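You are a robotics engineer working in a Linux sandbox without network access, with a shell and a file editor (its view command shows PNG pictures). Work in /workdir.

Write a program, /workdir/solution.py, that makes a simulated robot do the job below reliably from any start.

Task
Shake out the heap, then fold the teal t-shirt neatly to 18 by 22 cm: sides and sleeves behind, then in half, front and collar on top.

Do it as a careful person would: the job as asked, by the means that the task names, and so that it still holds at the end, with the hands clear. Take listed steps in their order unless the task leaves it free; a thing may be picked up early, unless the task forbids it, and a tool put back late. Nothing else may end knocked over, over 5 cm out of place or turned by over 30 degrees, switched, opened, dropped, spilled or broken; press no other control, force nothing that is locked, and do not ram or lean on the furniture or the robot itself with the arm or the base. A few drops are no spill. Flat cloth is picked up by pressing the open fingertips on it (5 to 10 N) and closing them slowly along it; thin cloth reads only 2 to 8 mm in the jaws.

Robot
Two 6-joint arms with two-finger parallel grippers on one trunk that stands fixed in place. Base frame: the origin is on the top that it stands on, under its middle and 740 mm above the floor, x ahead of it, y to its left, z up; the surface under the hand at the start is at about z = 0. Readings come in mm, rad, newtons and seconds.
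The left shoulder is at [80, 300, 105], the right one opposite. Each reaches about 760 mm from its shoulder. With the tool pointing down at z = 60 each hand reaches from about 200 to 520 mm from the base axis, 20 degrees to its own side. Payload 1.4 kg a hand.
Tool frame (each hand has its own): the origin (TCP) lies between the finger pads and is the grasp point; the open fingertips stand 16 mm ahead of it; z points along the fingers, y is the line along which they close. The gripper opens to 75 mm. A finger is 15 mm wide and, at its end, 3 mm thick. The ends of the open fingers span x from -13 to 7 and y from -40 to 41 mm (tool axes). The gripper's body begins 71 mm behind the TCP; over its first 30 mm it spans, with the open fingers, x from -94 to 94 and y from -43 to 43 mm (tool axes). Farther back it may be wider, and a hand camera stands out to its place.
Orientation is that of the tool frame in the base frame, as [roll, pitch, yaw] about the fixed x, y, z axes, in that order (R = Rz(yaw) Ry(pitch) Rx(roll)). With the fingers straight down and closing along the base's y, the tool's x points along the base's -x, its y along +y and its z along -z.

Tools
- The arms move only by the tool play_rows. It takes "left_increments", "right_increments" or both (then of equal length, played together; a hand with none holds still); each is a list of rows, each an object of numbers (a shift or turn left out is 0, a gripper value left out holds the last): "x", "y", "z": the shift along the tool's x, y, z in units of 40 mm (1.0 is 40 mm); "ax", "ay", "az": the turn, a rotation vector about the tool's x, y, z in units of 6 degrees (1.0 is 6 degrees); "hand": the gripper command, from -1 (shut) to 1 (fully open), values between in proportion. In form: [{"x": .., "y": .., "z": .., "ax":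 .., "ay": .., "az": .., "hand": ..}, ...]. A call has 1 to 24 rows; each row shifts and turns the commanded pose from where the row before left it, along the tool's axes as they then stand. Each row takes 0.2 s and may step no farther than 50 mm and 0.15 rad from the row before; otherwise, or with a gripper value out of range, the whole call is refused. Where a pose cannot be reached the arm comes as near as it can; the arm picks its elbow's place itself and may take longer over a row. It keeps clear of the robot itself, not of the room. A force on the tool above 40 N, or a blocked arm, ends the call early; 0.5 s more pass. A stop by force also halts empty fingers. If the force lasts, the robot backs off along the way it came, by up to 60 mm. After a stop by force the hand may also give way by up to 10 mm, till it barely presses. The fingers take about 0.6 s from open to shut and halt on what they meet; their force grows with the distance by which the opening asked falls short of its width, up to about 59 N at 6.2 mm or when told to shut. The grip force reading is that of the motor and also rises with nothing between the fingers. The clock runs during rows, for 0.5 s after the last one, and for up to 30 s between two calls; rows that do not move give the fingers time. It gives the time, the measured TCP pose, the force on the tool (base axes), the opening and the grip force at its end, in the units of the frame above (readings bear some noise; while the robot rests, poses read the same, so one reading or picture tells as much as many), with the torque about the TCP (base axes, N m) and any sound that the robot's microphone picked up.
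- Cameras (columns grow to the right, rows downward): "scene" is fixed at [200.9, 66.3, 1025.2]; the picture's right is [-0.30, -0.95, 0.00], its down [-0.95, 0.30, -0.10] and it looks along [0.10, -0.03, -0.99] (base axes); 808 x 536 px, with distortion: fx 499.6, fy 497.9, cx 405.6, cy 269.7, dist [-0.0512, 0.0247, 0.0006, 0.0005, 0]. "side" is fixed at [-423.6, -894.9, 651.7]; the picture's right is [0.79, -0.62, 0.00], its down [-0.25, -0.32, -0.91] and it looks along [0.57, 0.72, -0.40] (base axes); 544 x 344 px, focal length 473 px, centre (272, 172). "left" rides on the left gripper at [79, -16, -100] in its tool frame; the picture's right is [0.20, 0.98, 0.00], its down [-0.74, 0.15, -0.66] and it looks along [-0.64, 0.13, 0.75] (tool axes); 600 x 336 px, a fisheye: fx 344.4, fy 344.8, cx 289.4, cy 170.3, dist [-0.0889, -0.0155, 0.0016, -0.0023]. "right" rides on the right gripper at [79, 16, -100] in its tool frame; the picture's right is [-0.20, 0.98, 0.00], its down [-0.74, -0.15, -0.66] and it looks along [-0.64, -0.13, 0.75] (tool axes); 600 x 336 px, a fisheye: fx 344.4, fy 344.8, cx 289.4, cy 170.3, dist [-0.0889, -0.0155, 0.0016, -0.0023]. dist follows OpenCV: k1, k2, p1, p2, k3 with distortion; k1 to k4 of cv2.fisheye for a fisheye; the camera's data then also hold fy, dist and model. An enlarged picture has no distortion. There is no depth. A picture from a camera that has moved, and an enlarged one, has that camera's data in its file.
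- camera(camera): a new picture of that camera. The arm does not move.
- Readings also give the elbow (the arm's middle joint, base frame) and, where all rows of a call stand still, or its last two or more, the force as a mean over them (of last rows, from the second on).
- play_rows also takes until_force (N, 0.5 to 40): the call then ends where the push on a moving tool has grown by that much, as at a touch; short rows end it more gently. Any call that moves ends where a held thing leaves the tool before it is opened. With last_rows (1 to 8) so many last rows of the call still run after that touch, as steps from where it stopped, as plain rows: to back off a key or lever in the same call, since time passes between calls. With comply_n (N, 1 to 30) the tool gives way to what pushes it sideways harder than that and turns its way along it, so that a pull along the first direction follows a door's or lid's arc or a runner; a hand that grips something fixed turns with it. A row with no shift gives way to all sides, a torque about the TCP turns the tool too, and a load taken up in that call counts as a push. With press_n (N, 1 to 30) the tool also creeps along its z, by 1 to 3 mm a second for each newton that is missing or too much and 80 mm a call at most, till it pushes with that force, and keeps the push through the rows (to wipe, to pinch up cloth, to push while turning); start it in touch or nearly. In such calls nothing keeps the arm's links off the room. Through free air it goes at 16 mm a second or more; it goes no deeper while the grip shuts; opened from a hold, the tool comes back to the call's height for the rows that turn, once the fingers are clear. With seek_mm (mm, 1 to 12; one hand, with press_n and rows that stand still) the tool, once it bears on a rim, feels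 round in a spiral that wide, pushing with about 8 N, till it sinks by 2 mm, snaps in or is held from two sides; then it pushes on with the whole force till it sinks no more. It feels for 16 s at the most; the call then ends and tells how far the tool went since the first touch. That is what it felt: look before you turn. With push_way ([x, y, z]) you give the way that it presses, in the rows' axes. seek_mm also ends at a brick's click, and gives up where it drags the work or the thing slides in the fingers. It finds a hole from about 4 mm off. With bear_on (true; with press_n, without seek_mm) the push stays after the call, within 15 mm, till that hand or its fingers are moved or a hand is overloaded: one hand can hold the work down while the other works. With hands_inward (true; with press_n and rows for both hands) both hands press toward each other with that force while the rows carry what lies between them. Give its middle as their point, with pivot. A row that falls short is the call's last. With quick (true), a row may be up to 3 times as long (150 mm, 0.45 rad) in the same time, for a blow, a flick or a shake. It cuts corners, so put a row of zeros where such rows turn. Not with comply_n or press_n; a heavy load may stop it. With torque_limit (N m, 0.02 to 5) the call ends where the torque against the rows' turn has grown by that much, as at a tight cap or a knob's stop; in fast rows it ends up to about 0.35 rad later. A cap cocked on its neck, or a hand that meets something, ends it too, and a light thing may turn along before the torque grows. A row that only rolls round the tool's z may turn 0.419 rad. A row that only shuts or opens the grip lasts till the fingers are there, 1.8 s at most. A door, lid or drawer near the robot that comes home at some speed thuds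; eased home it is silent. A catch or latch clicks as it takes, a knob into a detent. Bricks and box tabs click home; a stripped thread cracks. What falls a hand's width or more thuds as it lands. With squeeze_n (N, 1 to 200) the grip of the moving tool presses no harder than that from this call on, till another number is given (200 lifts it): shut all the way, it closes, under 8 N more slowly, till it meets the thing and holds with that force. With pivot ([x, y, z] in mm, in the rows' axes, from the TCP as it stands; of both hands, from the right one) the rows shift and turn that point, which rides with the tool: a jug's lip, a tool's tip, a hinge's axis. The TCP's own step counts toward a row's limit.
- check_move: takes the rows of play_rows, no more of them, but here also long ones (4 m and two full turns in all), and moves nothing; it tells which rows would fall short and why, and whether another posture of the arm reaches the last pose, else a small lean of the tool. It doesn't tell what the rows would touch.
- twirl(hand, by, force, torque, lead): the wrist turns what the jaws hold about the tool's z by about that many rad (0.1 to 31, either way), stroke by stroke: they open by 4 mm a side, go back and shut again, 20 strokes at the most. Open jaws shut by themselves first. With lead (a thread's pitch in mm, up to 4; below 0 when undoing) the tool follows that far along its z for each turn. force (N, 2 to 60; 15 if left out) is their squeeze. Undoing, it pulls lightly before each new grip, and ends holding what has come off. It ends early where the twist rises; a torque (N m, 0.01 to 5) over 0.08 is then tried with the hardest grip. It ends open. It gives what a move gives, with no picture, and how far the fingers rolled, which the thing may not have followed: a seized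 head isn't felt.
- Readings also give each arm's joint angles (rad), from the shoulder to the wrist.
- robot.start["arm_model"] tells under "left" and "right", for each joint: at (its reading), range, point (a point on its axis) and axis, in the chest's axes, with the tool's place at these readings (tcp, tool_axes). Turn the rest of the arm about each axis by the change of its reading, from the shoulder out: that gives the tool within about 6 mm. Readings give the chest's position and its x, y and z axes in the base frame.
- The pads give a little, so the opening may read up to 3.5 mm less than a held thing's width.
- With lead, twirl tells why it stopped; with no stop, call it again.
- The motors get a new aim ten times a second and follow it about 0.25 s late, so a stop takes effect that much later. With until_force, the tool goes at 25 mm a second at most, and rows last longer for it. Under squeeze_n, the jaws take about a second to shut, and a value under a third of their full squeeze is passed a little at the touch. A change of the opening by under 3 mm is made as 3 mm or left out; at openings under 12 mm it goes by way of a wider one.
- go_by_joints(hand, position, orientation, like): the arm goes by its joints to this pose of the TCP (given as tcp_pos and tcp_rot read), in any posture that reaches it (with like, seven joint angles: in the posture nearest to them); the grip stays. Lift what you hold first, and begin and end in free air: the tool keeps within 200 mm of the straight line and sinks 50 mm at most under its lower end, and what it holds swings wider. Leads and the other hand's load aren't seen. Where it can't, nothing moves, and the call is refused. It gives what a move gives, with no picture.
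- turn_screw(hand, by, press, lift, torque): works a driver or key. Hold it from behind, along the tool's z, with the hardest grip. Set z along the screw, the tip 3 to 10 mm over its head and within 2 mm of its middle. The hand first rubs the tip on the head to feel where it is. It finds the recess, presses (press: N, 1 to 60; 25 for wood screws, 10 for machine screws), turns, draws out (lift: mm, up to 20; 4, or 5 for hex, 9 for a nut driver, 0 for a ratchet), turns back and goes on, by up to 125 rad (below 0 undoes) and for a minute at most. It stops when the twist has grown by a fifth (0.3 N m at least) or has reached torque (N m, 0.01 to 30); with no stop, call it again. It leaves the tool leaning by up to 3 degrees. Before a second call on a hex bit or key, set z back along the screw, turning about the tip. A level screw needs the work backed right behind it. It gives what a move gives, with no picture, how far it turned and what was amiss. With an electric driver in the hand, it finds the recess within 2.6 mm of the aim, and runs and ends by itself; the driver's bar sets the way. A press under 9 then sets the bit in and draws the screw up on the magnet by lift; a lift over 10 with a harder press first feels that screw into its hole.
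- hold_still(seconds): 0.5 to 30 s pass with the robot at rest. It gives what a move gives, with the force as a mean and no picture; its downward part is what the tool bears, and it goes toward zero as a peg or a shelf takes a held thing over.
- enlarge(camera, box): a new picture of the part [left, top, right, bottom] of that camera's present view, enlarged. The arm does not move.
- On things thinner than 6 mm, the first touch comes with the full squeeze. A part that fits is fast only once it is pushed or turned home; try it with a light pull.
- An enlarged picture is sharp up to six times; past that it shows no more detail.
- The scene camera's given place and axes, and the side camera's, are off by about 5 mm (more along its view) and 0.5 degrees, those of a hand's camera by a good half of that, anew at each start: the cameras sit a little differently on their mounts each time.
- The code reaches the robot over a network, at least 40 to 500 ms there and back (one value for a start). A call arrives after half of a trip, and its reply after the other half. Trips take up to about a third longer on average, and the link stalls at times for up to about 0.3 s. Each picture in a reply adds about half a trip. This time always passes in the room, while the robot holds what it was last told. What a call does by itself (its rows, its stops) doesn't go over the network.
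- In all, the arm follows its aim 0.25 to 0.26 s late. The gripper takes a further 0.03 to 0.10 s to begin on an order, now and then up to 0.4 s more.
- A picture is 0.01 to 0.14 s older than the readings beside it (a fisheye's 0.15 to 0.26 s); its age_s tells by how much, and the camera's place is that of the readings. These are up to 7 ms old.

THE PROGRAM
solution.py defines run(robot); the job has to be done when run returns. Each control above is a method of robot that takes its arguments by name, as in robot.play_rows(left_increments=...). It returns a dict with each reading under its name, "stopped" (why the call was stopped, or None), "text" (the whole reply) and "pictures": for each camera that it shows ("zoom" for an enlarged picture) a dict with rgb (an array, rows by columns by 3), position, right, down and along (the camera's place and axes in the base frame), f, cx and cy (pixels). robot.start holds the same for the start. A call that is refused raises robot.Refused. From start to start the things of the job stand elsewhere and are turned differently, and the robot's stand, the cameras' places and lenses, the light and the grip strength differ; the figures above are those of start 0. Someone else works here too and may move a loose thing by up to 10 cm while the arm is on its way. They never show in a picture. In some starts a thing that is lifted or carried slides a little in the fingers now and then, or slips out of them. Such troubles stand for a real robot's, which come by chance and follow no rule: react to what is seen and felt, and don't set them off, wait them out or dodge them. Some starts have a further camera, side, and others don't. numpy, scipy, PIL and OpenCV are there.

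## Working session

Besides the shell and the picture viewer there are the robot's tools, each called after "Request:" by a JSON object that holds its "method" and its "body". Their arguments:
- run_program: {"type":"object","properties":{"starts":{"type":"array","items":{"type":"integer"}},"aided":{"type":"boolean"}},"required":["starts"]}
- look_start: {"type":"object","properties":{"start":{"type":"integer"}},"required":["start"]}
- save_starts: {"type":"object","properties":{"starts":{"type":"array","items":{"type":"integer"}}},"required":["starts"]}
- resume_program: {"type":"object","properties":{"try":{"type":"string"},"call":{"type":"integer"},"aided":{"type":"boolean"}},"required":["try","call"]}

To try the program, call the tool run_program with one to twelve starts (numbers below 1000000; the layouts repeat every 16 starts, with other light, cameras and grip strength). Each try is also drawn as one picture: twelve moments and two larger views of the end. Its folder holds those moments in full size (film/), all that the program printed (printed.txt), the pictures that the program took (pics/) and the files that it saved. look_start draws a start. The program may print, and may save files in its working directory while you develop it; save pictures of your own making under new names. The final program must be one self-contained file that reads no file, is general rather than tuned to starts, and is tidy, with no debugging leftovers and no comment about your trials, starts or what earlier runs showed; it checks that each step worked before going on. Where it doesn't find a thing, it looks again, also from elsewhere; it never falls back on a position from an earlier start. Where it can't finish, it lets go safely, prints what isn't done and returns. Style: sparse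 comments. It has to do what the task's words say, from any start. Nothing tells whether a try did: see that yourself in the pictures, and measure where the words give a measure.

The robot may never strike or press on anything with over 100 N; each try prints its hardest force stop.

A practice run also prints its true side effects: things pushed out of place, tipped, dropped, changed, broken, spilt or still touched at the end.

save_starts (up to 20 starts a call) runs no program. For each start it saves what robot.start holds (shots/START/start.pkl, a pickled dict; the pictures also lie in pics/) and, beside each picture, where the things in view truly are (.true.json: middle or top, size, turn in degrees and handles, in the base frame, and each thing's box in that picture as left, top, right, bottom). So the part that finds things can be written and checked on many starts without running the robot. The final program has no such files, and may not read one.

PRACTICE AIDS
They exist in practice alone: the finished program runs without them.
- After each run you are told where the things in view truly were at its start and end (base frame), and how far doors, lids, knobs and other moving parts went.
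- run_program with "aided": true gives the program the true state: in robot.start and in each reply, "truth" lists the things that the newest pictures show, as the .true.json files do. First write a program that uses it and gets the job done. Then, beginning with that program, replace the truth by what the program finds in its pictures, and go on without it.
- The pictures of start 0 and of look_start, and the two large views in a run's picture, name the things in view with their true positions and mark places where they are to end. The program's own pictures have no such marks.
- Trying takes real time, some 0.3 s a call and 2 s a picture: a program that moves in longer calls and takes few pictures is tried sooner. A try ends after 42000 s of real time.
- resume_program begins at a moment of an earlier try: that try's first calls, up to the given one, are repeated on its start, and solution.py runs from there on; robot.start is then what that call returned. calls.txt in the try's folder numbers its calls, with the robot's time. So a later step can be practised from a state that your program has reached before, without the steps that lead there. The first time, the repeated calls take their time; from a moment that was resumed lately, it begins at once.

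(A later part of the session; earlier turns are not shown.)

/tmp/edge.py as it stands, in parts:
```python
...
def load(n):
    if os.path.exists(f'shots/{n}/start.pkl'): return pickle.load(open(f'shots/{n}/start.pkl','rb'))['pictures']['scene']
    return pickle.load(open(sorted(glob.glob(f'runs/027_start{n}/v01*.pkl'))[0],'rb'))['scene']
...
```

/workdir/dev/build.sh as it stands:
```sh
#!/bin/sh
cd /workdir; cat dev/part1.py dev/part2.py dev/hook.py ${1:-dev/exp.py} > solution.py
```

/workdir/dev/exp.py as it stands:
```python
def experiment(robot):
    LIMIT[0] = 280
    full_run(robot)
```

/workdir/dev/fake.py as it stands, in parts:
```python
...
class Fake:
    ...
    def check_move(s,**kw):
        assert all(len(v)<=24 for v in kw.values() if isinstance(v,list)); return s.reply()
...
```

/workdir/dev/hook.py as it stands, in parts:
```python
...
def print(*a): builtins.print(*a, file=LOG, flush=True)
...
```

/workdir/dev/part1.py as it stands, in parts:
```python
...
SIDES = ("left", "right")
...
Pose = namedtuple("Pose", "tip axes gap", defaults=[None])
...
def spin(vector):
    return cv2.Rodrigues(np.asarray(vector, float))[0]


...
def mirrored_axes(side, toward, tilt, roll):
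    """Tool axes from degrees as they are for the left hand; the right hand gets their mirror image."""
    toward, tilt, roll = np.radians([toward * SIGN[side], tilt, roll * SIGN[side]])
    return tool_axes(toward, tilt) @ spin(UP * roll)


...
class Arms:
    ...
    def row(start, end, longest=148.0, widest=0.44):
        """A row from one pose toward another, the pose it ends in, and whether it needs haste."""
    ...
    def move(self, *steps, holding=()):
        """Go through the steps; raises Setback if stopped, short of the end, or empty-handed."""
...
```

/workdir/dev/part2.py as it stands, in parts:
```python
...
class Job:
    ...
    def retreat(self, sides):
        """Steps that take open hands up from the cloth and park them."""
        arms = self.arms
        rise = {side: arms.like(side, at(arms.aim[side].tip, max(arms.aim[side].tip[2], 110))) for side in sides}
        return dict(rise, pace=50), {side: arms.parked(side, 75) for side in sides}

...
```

View /tmp/a.png

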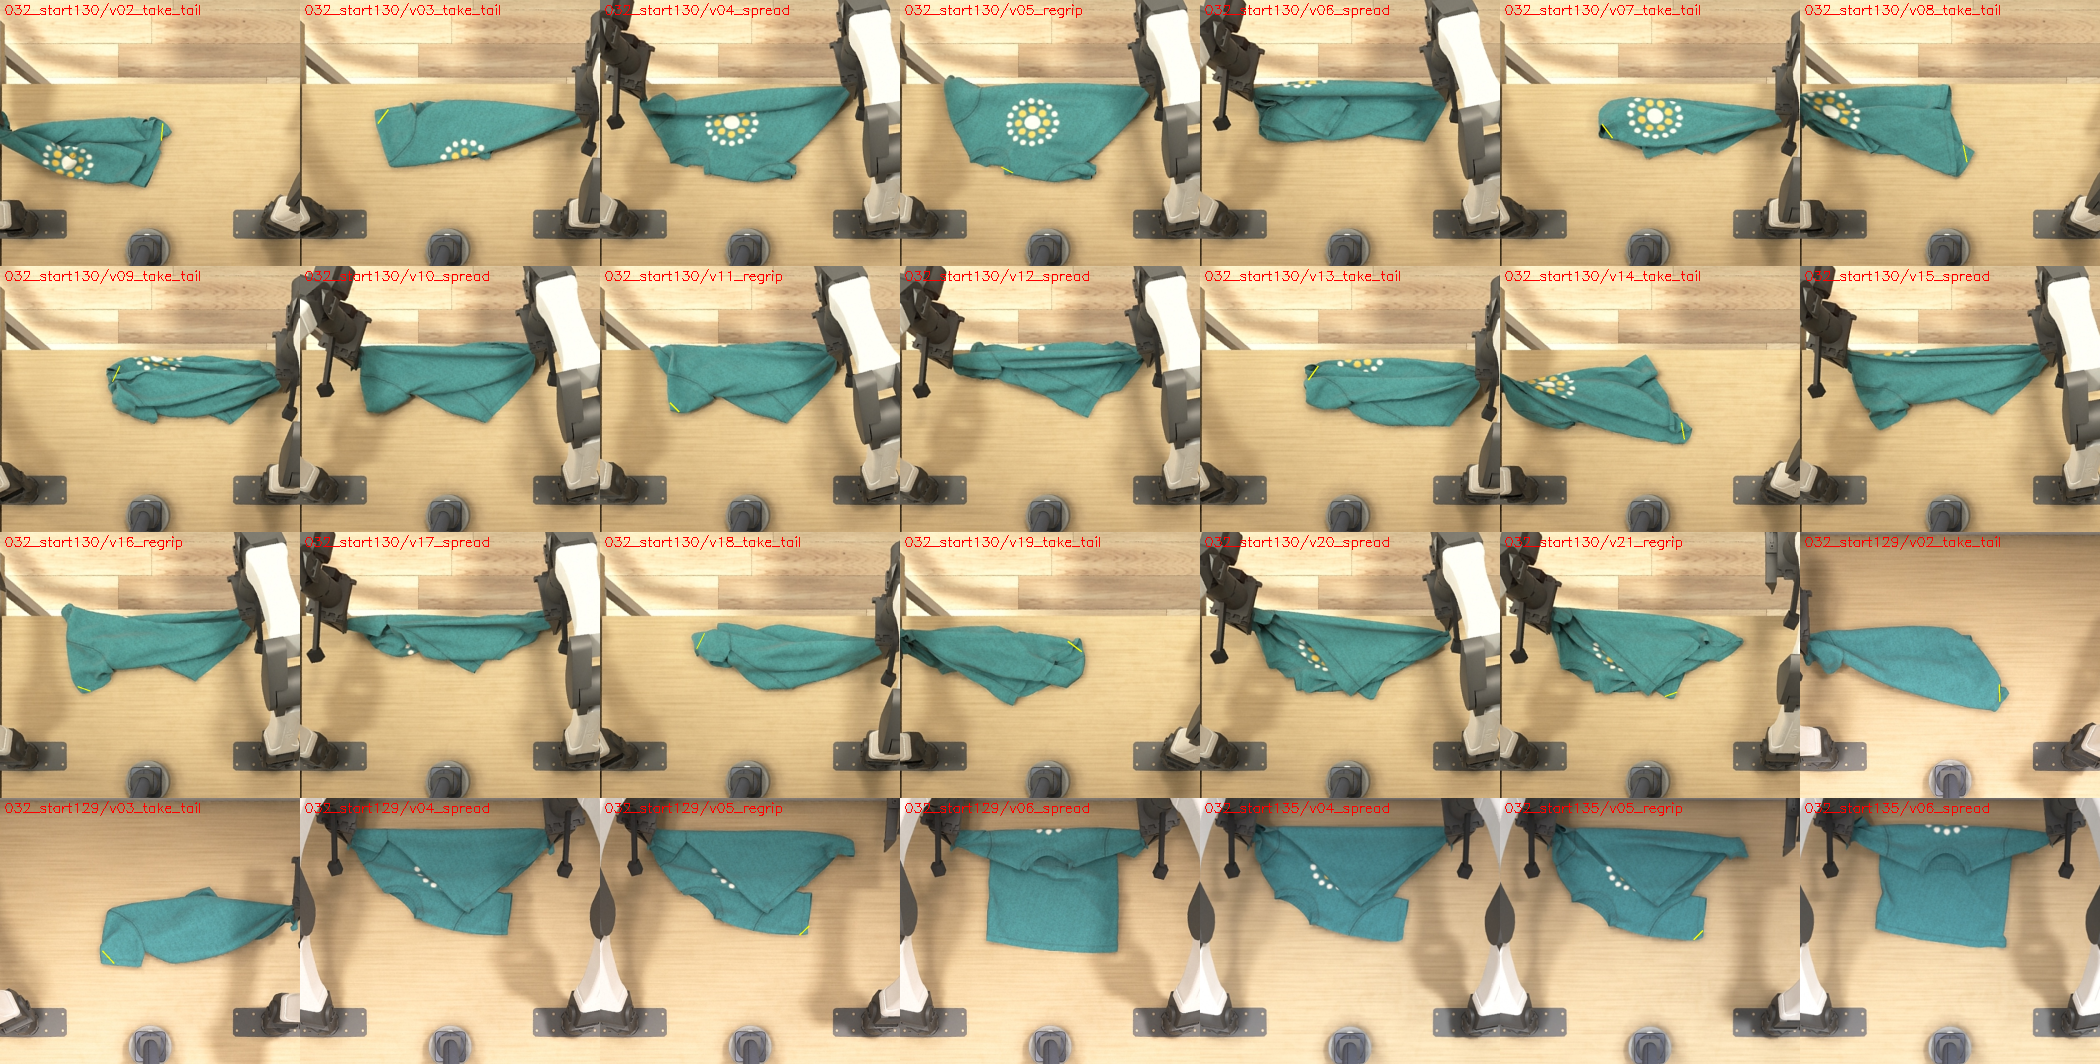

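```bash
cd /workdir; ls runs/032_start137/pics | head -8; ls runs/032_start128/pics | head -8; cat > dev/exp_map.py <<'E'
def experiment(robot):
    job = Job(robot); arms = job.arms; out = []
    arms.move(*job.retreat(SIDES))
    arms.move({'left': Pose(np.array([190., 90, 130]), mirrored_axes('left', -65, 24, 0))})
    for toward in (-85, -70, -55):
      for tilt in (16, 22, 28, 34):
        for lean in (0, 8, 16):
          for y in (30, 50, 70, 90):
            for x in (75, 90, 105, 120, 135):
                pose = Pose(np.array([x, y, 15.]), spin([0, -np.radians(lean), 0]) @ mirrored_axes('left', toward, tilt, 0))
                t = robot.check_move(left_increments=[arms.row(arms.aim['left'], pose, 999, 9)[0]])['text']
                out.append((toward, tilt, lean, y, x, t))
                if 'fall short' not in t: break
    pickle.dump(out, open('map.pkl', 'wb'))
E
sh dev/build.sh dev/exp_map.py
```

```text
000_left.json
000_left.png
000_right.json
000_right.png
000_scene.json
000_scene.png
000_side.json
000_side.png
000_left.json
000_left.png
000_right.json
000_right.png
000_scene.json
000_scene.png
000_side.json
000_side.png
```

Request:
{"method": "run_program", "body": {"starts": [0], "aided": true}}

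```text
start 0: the program ran to its end; ended at 142 s after 419 calls; force stops 0; side effects: none; picture: runs/033_start0/film.png
truly, at the start (base frame, mm): teal t-shirt middle [184.0, -113.0, 32.0], its own corners (two of the hem, then the upper outer ends) [[152.0, -132.0, 2.0], [178.0, -78.0, 1.0], [181.0, -18.0, 1.0], [213.0, -169.0, 1.0]], the middle of its top edge [205.0, -95.0, 61.0], 19% lying open; black diamond middle [210.0, -517.0, 17.0], turned -106.0 degrees; beige diamond middle [135.0, -517.0, 8.0], turned -68.0 degrees; gold diamond middle [210.0, -602.0, 13.0], turned -64.0 degrees; black diamond middle [135.0, -602.0, 17.0], turned -111.0 degrees; beige diamond middle [60.0, -517.0, 8.0], turned -94.0 degrees
truly, at the end (base frame, mm): teal t-shirt middle [184.0, -113.0, 32.0], its own corners (two of the hem, then the upper outer ends) [[152.0, -132.0, 2.0], [178.0, -78.0, 1.0], [181.0, -18.0, 1.0], [213.0, -169.0, 1.0]], the middle of its top edge [205.0, -95.0, 61.0], 19% lying open; black diamond middle [210.0, -517.0, 17.0], turned -106.0 degrees; beige diamond middle [135.0, -517.0, 8.0], turned -68.0 degrees; gold diamond middle [210.0, -602.0, 13.0], turned -64.0 degrees; black diamond middle [135.0, -602.0, 17.0], turned -111.0 degrees; beige diamond middle [60.0, -517.0, 8.0], turned -94.0 degrees; beige diamond middle [60.0, -602.0, 8.0], turned -70.0 degrees
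```

```bash
cd /workdir; python3 - <<'E'
import pickle,re,collections
d=pickle.load(open('runs/033_start0/map.pkl','rb')); T=collections.OrderedDict()
for tw,ti,le,y,x,t in d:
    m=re.search(r"short by ([\d.]+)",t)
    T.setdefault((tw,ti,le),{}).setdefault(y,[]).append((x,None if 'fall short' not in t else (m[1] if m else '?')+('b' if 'body' in t else 'j')))
for k,v in T.items(): print(k,' | '.join(f"y{y}: "+(f"{l[-1][0]:3d}" if l[-1][1] is None else '>135') for y,l in v.items()))
print(set(re.sub(r'[\d.]+','#',t) for *_,t in d))
E
```

```text
(-85, 16, 0) y30: 105 | y50:  90 | y70:  90 | y90:  75
(-85, 16, 8) y30: 105 | y50: 105 | y70: 105 | y90: 105
(-85, 16, 16) y30: 120 | y50: 120 | y70: 120 | y90: 120
(-85, 22, 0) y30: 105 | y50:  90 | y70:  75 | y90: 120
(-85, 22, 8) y30: 105 | y50: 105 | y70: 105 | y90: 120
(-85, 22, 16) y30: 120 | y50: 120 | y70: 120 | y90: 120
(-85, 28, 0) y30: 105 | y50:  90 | y70:  75 | y90: 135
(-85, 28, 8) y30: 105 | y50: 105 | y70:  75 | y90: 135
(-85, 28, 16) y30: 120 | y50: 120 | y70: 120 | y90: 135
(-85, 34, 0) y30: 105 | y50: 120 | y70: 135 | y90: 135
(-85, 34, 8) y30: 105 | y50: 135 | y70: >135 | y90: >135
(-85, 34, 16) y30: 120 | y50: >135 | y70: >135 | y90: >135
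(-70, 16, 0) y30: 105 | y50:  90 | y70:  75 | y90:  75
(-70, 16, 8) y30: 105 | y50: 105 | y70:  90 | y90:  90
(-70, 16, 16) y30: 120 | y50: 120 | y70: 105 | y90: 105
(-70, 22, 0) y30: 105 | y50:  90 | y70:  75 | y90:  75
(-70, 22, 8) y30: 105 | y50: 105 | y70:  90 | y90:  75
(-70, 22, 16) y30: 120 | y50: 120 | y70: 105 | y90:  90
(-70, 28, 0) y30: 105 | y50:  90 | y70:  75 | y90:  75
(-70, 28, 8) y30: 105 | y50: 105 | y70:  90 | y90:  75
(-70, 28, 16) y30: 120 | y50: 120 | y70: >135 | y90:  75
(-70, 34, 0) y30: 105 | y50:  90 | y70:  75 | y90: >135
(-70, 34, 8) y30: 105 | y50:  90 | y70:  75 | y90: >135
(-70, 34, 16) y30: 120 | y50: >135 | y70: >135 | y90: >135
(-55, 16, 0) y30: 105 | y50:  90 | y70:  75 | y90:  75
(-55, 16, 8) y30: 120 | y50: 105 | y70:  90 | y90:  75
(-55, 16, 16) y30: 135 | y50: 120 | y70:  90 | y90:  90
(-55, 22, 0) y30: 105 | y50:  90 | y70:  75 | y90:  75
(-55, 22, 8) y30: 120 | y50: 105 | y70:  90 | y90:  75
(-55, 22, 16) y30: 135 | y50: 120 | y70:  90 | y90:  75
(-55, 28, 0) y30: 105 | y50:  90 | y70:  75 | y90:  75
(-55, 28, 8) y30: 120 | y50: 105 | y70:  90 | y90:  75
(-55, 28, 16) y30: 135 | y50: 120 | y70:  90 | y90:  75
(-55, 34, 0) y30: 120 | y50:  90 | y70:  75 | y90:  75
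(-55, 34, 8) y30: 120 | y50: 105 | y70:  75 | y90:  75
(-55, 34, 16) y30: 135 | y50: 120 | y70:  90 | y90:  75
{"left hand would fall short: row # (row #: the arm would meet the robot's body; short by # mm and # rad; no clear posture reaches the last pose from here)", 'every row is in reach', "left hand would fall short: row # (row #: the arm would meet the robot's body; short by # mm and # rad; no clear posture reaches the last pose from here; it does with the tool turned by [-#, #, -#] rad about the base axes)", "left hand would fall short: row # (row #: the arm would meet the robot's body; short by # mm and # rad; another posture of the arm reaches the last pose)", "left hand would fall short: row # (row #: the arm would meet the robot's body; short by # mm and # rad; no clear posture reaches the last pose from here; it does with the tool turned by [#, #, #] rad about the base axes)", "left hand would fall short: row # (row #: the arm would meet the robot's body; short by # mm and # rad; no clear posture reaches the last pose from here; it does with the tool turned by [-#, -#, -#] rad about the base axes)", "left hand would fall short: row # (row #: the arm would meet the robot's body; short by # mm and # rad; no clear posture reaches the last pose from here; it does with the tool turned by [#, #, -#] rad about the base axes)", "left hand would fall short: row # (row #: the arm would meet the robot's body; short by # mm and # rad; no clear posture reaches the last pose from here; it does with the tool turned by [-#, -#, #] rad about the base axes)", "left hand would fall short: row # (row #: the arm would meet the robot's body; short by # mm and # rad; no clear posture reaches the last pose from here; it does with the tool turned by [#, -#, #] rad about the base axes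)"}
```

```bash
cd /workdir; ls; ls dev; ls runs | tail -20; wc -l dev/part1.py dev/part2.py; sed -n 1,330p dev/part1.py
```

```text
dev
pics
runs
shots
solution.py
start0
__pycache__
all0.png
all1.png
build.sh
clr.py
exp.py
exp2.py
exp_fold.py
exp_joint.py
exp_map.py
fake.py
fake2.py
fake3.py
fit.py
fit2.py
geo.py
hook.py
lib0.py
lib1.py
lib2.py
m.png
m2.png
mont.py
o.png
off.py
part1.py
part1_v1.py
part1_v2.py
part1_v3.py
part1_v4.py
part1_v5.py
part1_v6.py
part1_v7.py
part1_v8.py
part2.py
part2_v1.py
part2_v2.py
part2_v3.py
part2_v4.py
part2_v5.py
part2_v6.py
part2_v7.py
part2_v8.py
seq.sh
show.sh
sub.py
synth.py
top.py
030_start27
030_start29
030_start30
030_start31
030_start66
030_start82
031_start0
032_start128
032_start129
032_start130
032_start131
032_start132
032_start133
032_start134
032_start135
032_start136
032_start137
032_start146
032_start162
033_start0
  675 dev/part1.py
  400 dev/part2.py
 1075 total
"""Shake out a heaped t-shirt and fold it to 18 by 22 cm, front and collar on top.

Lengths are in mm in the base frame. Poses are those of the fingertips.
"""
import re
from collections import namedtuple
from contextlib import suppress

import cv2
import numpy as np
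from scipy.spatial.transform import Rotation
from scipy.stats import theilslopes

FOLDED_WIDTH, FOLDED_LENGTH = 180.0, 220.0
STRIP_WIDTH = FOLDED_WIDTH - 8  # the two halves never lie quite flush
SHIRT_LENGTH = 2 * FOLDED_LENGTH - 12
LAST_BEGINNING, LAST_SHAKE = 450.0, 620.0  # seconds on the clock

SIDES = ("left", "right")
SIGN = {"left": 1.0, "right": -1.0}
OTHER = {"left": "right", "right": "left"}
UP = np.array([0.0, 0.0, 1.0])

Pose = namedtuple("Pose", "tip axes gap", defaults=[None])


class Setback(Exception):
    """A step did not work out; the job goes on from what is then seen and felt."""


def unit(vector):
    return np.asarray(vector, float) / max(np.linalg.norm(vector), 1e-9)


def angle(vector):
    return np.arctan2(vector[1], vector[0])


def heading(turn):
    return np.array([np.cos(turn), np.sin(turn)])


def spin(vector):
    return cv2.Rodrigues(np.asarray(vector, float))[0]


def turn_between(axes, other):
    return Rotation.from_matrix(axes.T @ other).as_rotvec()


def at(xy, z):
    return np.array([xy[0], xy[1], z], float)


def swing(start, end, low, rows):
    """Places and heights of a pinch that turns cloth over; it rises steeply, or the cloth would only slide."""
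    high = max(0.45 * (start - end), 64)
    turned = (np.pi - np.arcsin(low / high)) * np.arange(1, rows + 1) / rows
    return np.c_[start + (end - start) * (1 - np.cos(turned)) / (1 - np.cos(turned[-1])), high * np.sin(turned)]


def straight(places, values, least=-np.inf, most=np.inf):
    """A line through the credible values, despite strays; level if they lie close together."""
    credible = (values > least) & (values < most)
    places, values = places[credible], values[credible]
    if len(places) < 5:
        return np.poly1d([0.0])
    slope = theilslopes(values, places)[0] if np.ptp(places) > 80 else 0.0
    return np.poly1d([slope, np.median(values - slope * places)])


# ---------------------------------------------------------------- arm geometry

UPPER_ARM, FOREARM, WRIST, ELBOW_BEND = 264.0, 252.3, 74.0, 0.2403
TCP_TO_TIP = np.array([-3.0, 0.0, 16.0])
TIP_TO_WRIST = np.array([-41.0, 0.0, -182.3])
# Balls round fingertips, fingers, rail, motor and camera, then wrist motor, wrist, elbow and links.
HAND_BALLS = np.array([[0, 0, -12], [-27, 0, -51], [-59, 0, -100], [-41, 0, -156], [82, 0, -116]], float)
RADII = np.array([25, 34, 42, 33, 26, 36, 38, 48] + [36] * 3 + [48] * 3, float)


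def shoulder(side):
    return np.array([60.0, 300.0 * SIGN[side], 105.0])


def azimuth(side, point):
    return angle(np.asarray(point)[:2] - shoulder(side)[:2])


def radius(side, point):
    return np.hypot(*(point - shoulder(side))[:2])


def tool_axes(toward, tilt):
    """Fingers tilted from straight down toward a heading; they close level, across it."""
    return spin(UP * toward) @ spin([0.0, np.pi - tilt, 0.0])


def mirrored_axes(side, toward, tilt, roll):
    """Tool axes from degrees as they are for the left hand; the right hand gets their mirror image."""
    toward, tilt, roll = np.radians([toward * SIGN[side], tilt, roll * SIGN[side]])
    return tool_axes(toward, tilt) @ spin(UP * roll)


def posture(side, tip, axes):
    """How far the joints are from their ends, and the centres of the arm's balls."""
    wrist, root, fingers = tip + axes @ TIP_TO_WRIST, shoulder(side), axes[:, 2]
    q1 = azimuth(side, wrist)
    out, across = at(heading(q1), 0), at(heading(q1 + np.pi / 2), 0)
    pitch = (np.arctan2(fingers @ out, fingers[2]) + 0.4 * np.pi) % (2 * np.pi) - 0.4 * np.pi
    link = out * np.sin(pitch) + UP * np.cos(pitch)
    inner = out * np.cos(pitch) - UP * np.sin(pitch)
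    joint = wrist - WRIST * link
    ahead, above = (joint - root) @ out - 20, joint[2] - root[2]
    reach = np.hypot(ahead, above)
    bend = np.arccos(np.clip((reach**2 - UPPER_ARM**2 - FOREARM**2) / (2 * UPPER_ARM * FOREARM), -1, 1))
    q2 = np.arctan2(ahead, above) - np.arctan2(FOREARM * np.sin(bend), UPPER_ARM + FOREARM * np.cos(bend))
    q3 = bend + ELBOW_BEND
    q5 = np.arcsin(np.clip(fingers @ across, -1, 1))
    q6 = np.arctan2(axes[:, 0] @ np.cross(fingers, inner), axes[:, 0] @ inner)
    slack = min((UPPER_ARM + FOREARM - reach) / 150, q2 + 1.536, 2.059 - q2, 3.054 - q3,
                1.536 - abs(pitch - q2 - q3), 1.536 - abs(q5), 2.059 - abs(q6), 2.0 - abs(q1),
                ((wrist - root) @ out - 25) / 150)
    elbow = root + 20 * out + UPPER_ARM * (out * np.sin(q2) + UP * np.cos(q2))
    links = [elbow + np.outer([0.25, 0.5, 0.75], end - elbow) for end in (joint, root + 20 * out)]
    return slack, np.vstack([HAND_BALLS @ axes.T + tip, wrist - 72 * inner, joint, elbow, *links]), q6


def room(side, tip, axes, wall):
    """Least leeway to joint ends, wall, table, camera post and arm base (rad, or 100 mm)."""
    slack, balls, _ = posture(side, tip, axes)
    x, y, z = balls[:8].T
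    gaps = [wall - (balls[1:, 0] + RADII[1:]).max(), wall - tip[0] - 8,
            (balls[2:, 2] - RADII[2:]).min() + 8,
            (np.hypot(x + np.maximum(z - 100, 0) / 2, y) - RADII[:8] - np.interp(z, [60, 90], [50, 32])).min(),
            (np.hypot(*(balls - shoulder(side))[:8, :2].T) - RADII[:8])[z < 170].min(initial=999) - 65,
            radius(side, tip) - 125]
    return min(slack, min(gaps) / 100)


def between(balls, others):
    return (np.linalg.norm(balls[:, None] - others, axis=2) - RADII[:, None] - RADII).min()


def leant(side, tip, axes, wall, need):
    """The axes, leant in the arm's plane as little as gives the leeway needed."""
    hinge = at(heading(azimuth(side, tip) - np.pi / 2), 0)
    best, most = axes, -np.inf
    for lean in sorted(np.arange(-0.8, 2.2, 0.04), key=abs):
        tried = spin(hinge * lean) @ axes
        leeway = room(side, tip, tried, wall)
        if leeway >= need:
            return tried
        if leeway > most + 0.004:
            best, most = tried, leeway
    return best


def pinch_axes(side, xy, closing, wall, other_arm):
    """Best axes for a pinch that closes along about this heading, or None if out of reach."""
    tip, best, least = at(xy, 0), None, np.inf
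    for off in np.linspace(-0.5, 0.5, 5):
        for toward in (closing + off - np.pi / 2, closing + off + np.pi / 2):
            for tilt in np.radians([0, 7, 14, 21, 28, 34, -7, -14, -21, -28]):
                axes = tool_axes(toward, tilt)
                _, balls, roll = posture(side, tip, axes)
                cost = abs(tilt) + 0.15 * abs(roll) + 1.5 * abs(off)
                if cost > least:
                    continue
                leeway = min(room(side, tip, axes, wall), posture(side, tip + 40 * UP, axes)[0],
                             between(balls, other_arm) / 200)
                cost += 20 * max(0.0, 0.12 - leeway)
                if leeway > 0.02 and cost < least:
                    best, least = axes, cost
    return best


# ---------------------------------------------------------------- moving

class Arms:
    """Plays way points as rows and keeps track of the commanded poses."""

    def __init__(self, robot, wall):
        self.robot, self.state, self.wall = robot, robot.start, wall
        self.aim = {side: self.pose(side) for side in SIDES}
        self.unsure = set()  # hands whose aim is known only roughly since a move was cut short

    def pose(self, side):
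        axes = Rotation.from_euler("xyz", self.state[side + "_tcp_rot"]).as_matrix()
        return Pose(np.array(self.state[side + "_tcp_pos"]) + axes @ TCP_TO_TIP, axes)

    def tip(self, side):
        return self.pose(side).tip

    def lag(self, side):
        return self.aim[side].tip - self.tip(side)

    def swivel_lag(self, side):
        """The part of the lag that comes from friction in the first joint; it lasts through a descent."""
        across = at(heading(azimuth(side, self.tip(side)) + np.pi / 2), 0)
        return across * np.clip(self.lag(side) @ across, -14, 14)

    def balls(self, side):
        return posture(side, *self.pose(side)[:2])[1]

    def holds(self, side, least=0.3):
        return least < self.state[side + "_opening"] < 20

    def free(self, side, tip, gap=None, tilt=0.0):
        """A pose with the fingers in the arm's plane, as near to this tilt as it can hold them there."""
        tip = np.array(tip, float)
        return Pose(tip, leant(side, tip, tool_axes(azimuth(side, tip), tilt), self.wall, 0.1), gap)

    def like(self, side, tip, axes=None, gap=None):
        """A pose with the given or present axes, leant only if the place calls for it."""
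        tip = np.array(tip, float)
        return Pose(tip, leant(side, tip, self.aim[side].axes if axes is None else axes, self.wall - 8, 0.02), gap)

    def parked(self, side, gap=None):
        return self.free(side, [290, 410 * SIGN[side], 165], gap)

    def pair(self, x, half_span, z, **pace):
        return dict({side: self.free(side, [x, half_span * SIGN[side], z]) for side in SIDES}, **pace)

    def path(self, steps):
        """Poses row by row, round the arm's base. A step holds a pose per side, and "rows" or "pace" in mm a row."""
        sides = [side for side in SIDES if any(side in step for step in steps)]
        poses = {side: [self.aim[side]] for side in sides}
        for step in steps:
            legs, rows = {}, 1
            for side in sides:
                start = poses[side][-1]._replace(gap=None)
                end = step.get(side, start)
                # Turns are taken relative to the arm's plane, so the wrist never goes the long way round.
                first, last = (spin(-UP * azimuth(side, pose.tip)) @ pose.axes for pose in (start, end))
                legs[side] = start, end, first, turn_between(first, last)
                turn = max(np.linalg.norm(legs[side][3]), np.linalg.norm(turn_between(start.axes, end.axes)))
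                rows = max(rows, np.linalg.norm(end.tip - start.tip) / step.get("pace", 70), turn / 0.24)
            rows = step.get("rows") or int(np.ceil(rows))
            for side, (start, end, first, turn) in legs.items():
                nearest = min(175, radius(side, start.tip), radius(side, end.tip))
                for share in np.arange(1, rows) / rows:
                    tip = start.tip + (end.tip - start.tip) * share
                    tip += max(0, nearest - radius(side, tip)) * at(heading(azimuth(side, tip)), 0)
                    axes = spin(UP * azimuth(side, tip)) @ first @ spin(turn * share)
                    poses[side].append(self.like(side, tip, axes, end.gap) if side in step else start)
                poses[side].append(end)
        return {side: row_poses[1:] for side, row_poses in poses.items()}

    @staticmethod
    def row(start, end, longest=148.0, widest=0.44):
        """A row from one pose toward another, the pose it ends in, and whether it needs haste."""
        turn = turn_between(start.axes, end.axes)
        turn *= min(1, widest / (np.linalg.norm(turn) + 1e-9))
        axes, tcp = start.axes @ spin(turn), start.tip - start.axes @ TCP_TO_TIP
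        shift = start.axes.T @ (end.tip - axes @ TCP_TO_TIP - tcp)
        shift *= min(1, longest / (np.linalg.norm(shift) + 1e-9))
        row = dict(zip(("x", "y", "z", "ax", "ay", "az"), np.r_[shift / 40, np.degrees(turn) / 6].tolist()))
        if end.gap is not None:
            row["hand"] = end.gap / 37.5 - 1
        quick = np.linalg.norm(shift) > 49.5 or np.linalg.norm(turn) > 0.148
        return row, Pose(tcp + start.axes @ shift + axes @ TCP_TO_TIP, axes), bool(quick)

    def reaches(self, *steps):
        """Asks the robot whether it can go through the steps."""
        rows = {}
        for side, poses in self.path(steps).items():
            poses = [self.aim[side]] + poses[::-(len(poses) // 24 + 1)][::-1]
            rows[side + "_increments"] = [self.row(*leg, 999, 9)[0] for leg in zip(poses, poses[1:])]
        return "fall short" not in self.robot.check_move(**rows)["text"]

    def move(self, *steps, holding=()):
        """Go through the steps; raises Setback if stopped, short of the end, or empty-handed."""
        path = self.path(steps)
        for first in range(0, len(next(iter(path.values()))), 24):
            rows, quick, before = {side + "_increments": [] for side in path}, False, dict(self.aim)
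            for side, poses in path.items():
                for pose in poses[first:first + 24]:
                    row, self.aim[side], long = self.row(self.aim[side], pose)
                    rows[side + "_increments"].append(row)
                    quick |= long
            try:
                self.state = self.robot.play_rows(quick=quick, **rows)
            except self.robot.Refused as refusal:
                self.aim = before
                raise Setback(f"a move was refused: {refusal}")
            if self.state["stopped"]:
                self.aim.update({side: self.pose(side) for side in path})
                self.unsure.update(path)
                raise Setback(f"a move ended early: {self.state['stopped']}")
            short = dict(re.findall(r"(left|right) hand out of reach\D*(\d+)", self.state["text"]))
            if short:
                self.unsure.update(path)
                last = first + min(map(int, short.values())) - 1
                for side, poses in path.items():
                    self.aim[side] = self.pose(side) if side in short else poses[last]._replace(gap=None)
                if any(np.linalg.norm(self.aim[side].tip - poses[-1].tip) > 25 for side, poses in path.items()):
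                    raise Setback("a move fell short")
        for side in holding:
            if not self.holds(side):
                raise Setback(f"the {side} hand holds no cloth")

    def reset_aim(self, sides):
        """Gives parked hands whose aim is unsure a known one."""
        for side in self.unsure.intersection(sides):
            tip, axes, _ = self.parked(side)
            with suppress(self.robot.Refused):
                self.state = self.robot.go_by_joints(
                    hand=side, position=(tip - axes @ TCP_TO_TIP).tolist(), like=list(self.state[side + "_joint angles"]),
                    orientation=Rotation.from_matrix(axes).as_euler("xyz").tolist())
                self.aim[side] = Pose(tip, axes)
                self.unsure.remove(side)


# ---------------------------------------------------------------- seeing

CORNER = np.array([-40.0, -520.0])  # place of the top view's first pixel; a pixel is 1 mm
VIEW_SHAPE = (700, 1040)
CLOTH_HEIGHT = 5.0


def disc(size):
    return cv2.getStructuringElement(cv2.MORPH_ELLIPSE, (2 * size + 1, 2 * size + 1))


def project(picture, points):
    rays = (points - picture["position"]) @ np.array([picture["right"], picture["down"], picture["along"]]).T
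    x, y = rays[..., 0] / rays[..., 2], rays[..., 1] / rays[..., 2]
    k1, k2, p1, p2, k3 = picture.get("dist", np.zeros(5))
    r2 = x * x + y * y
```

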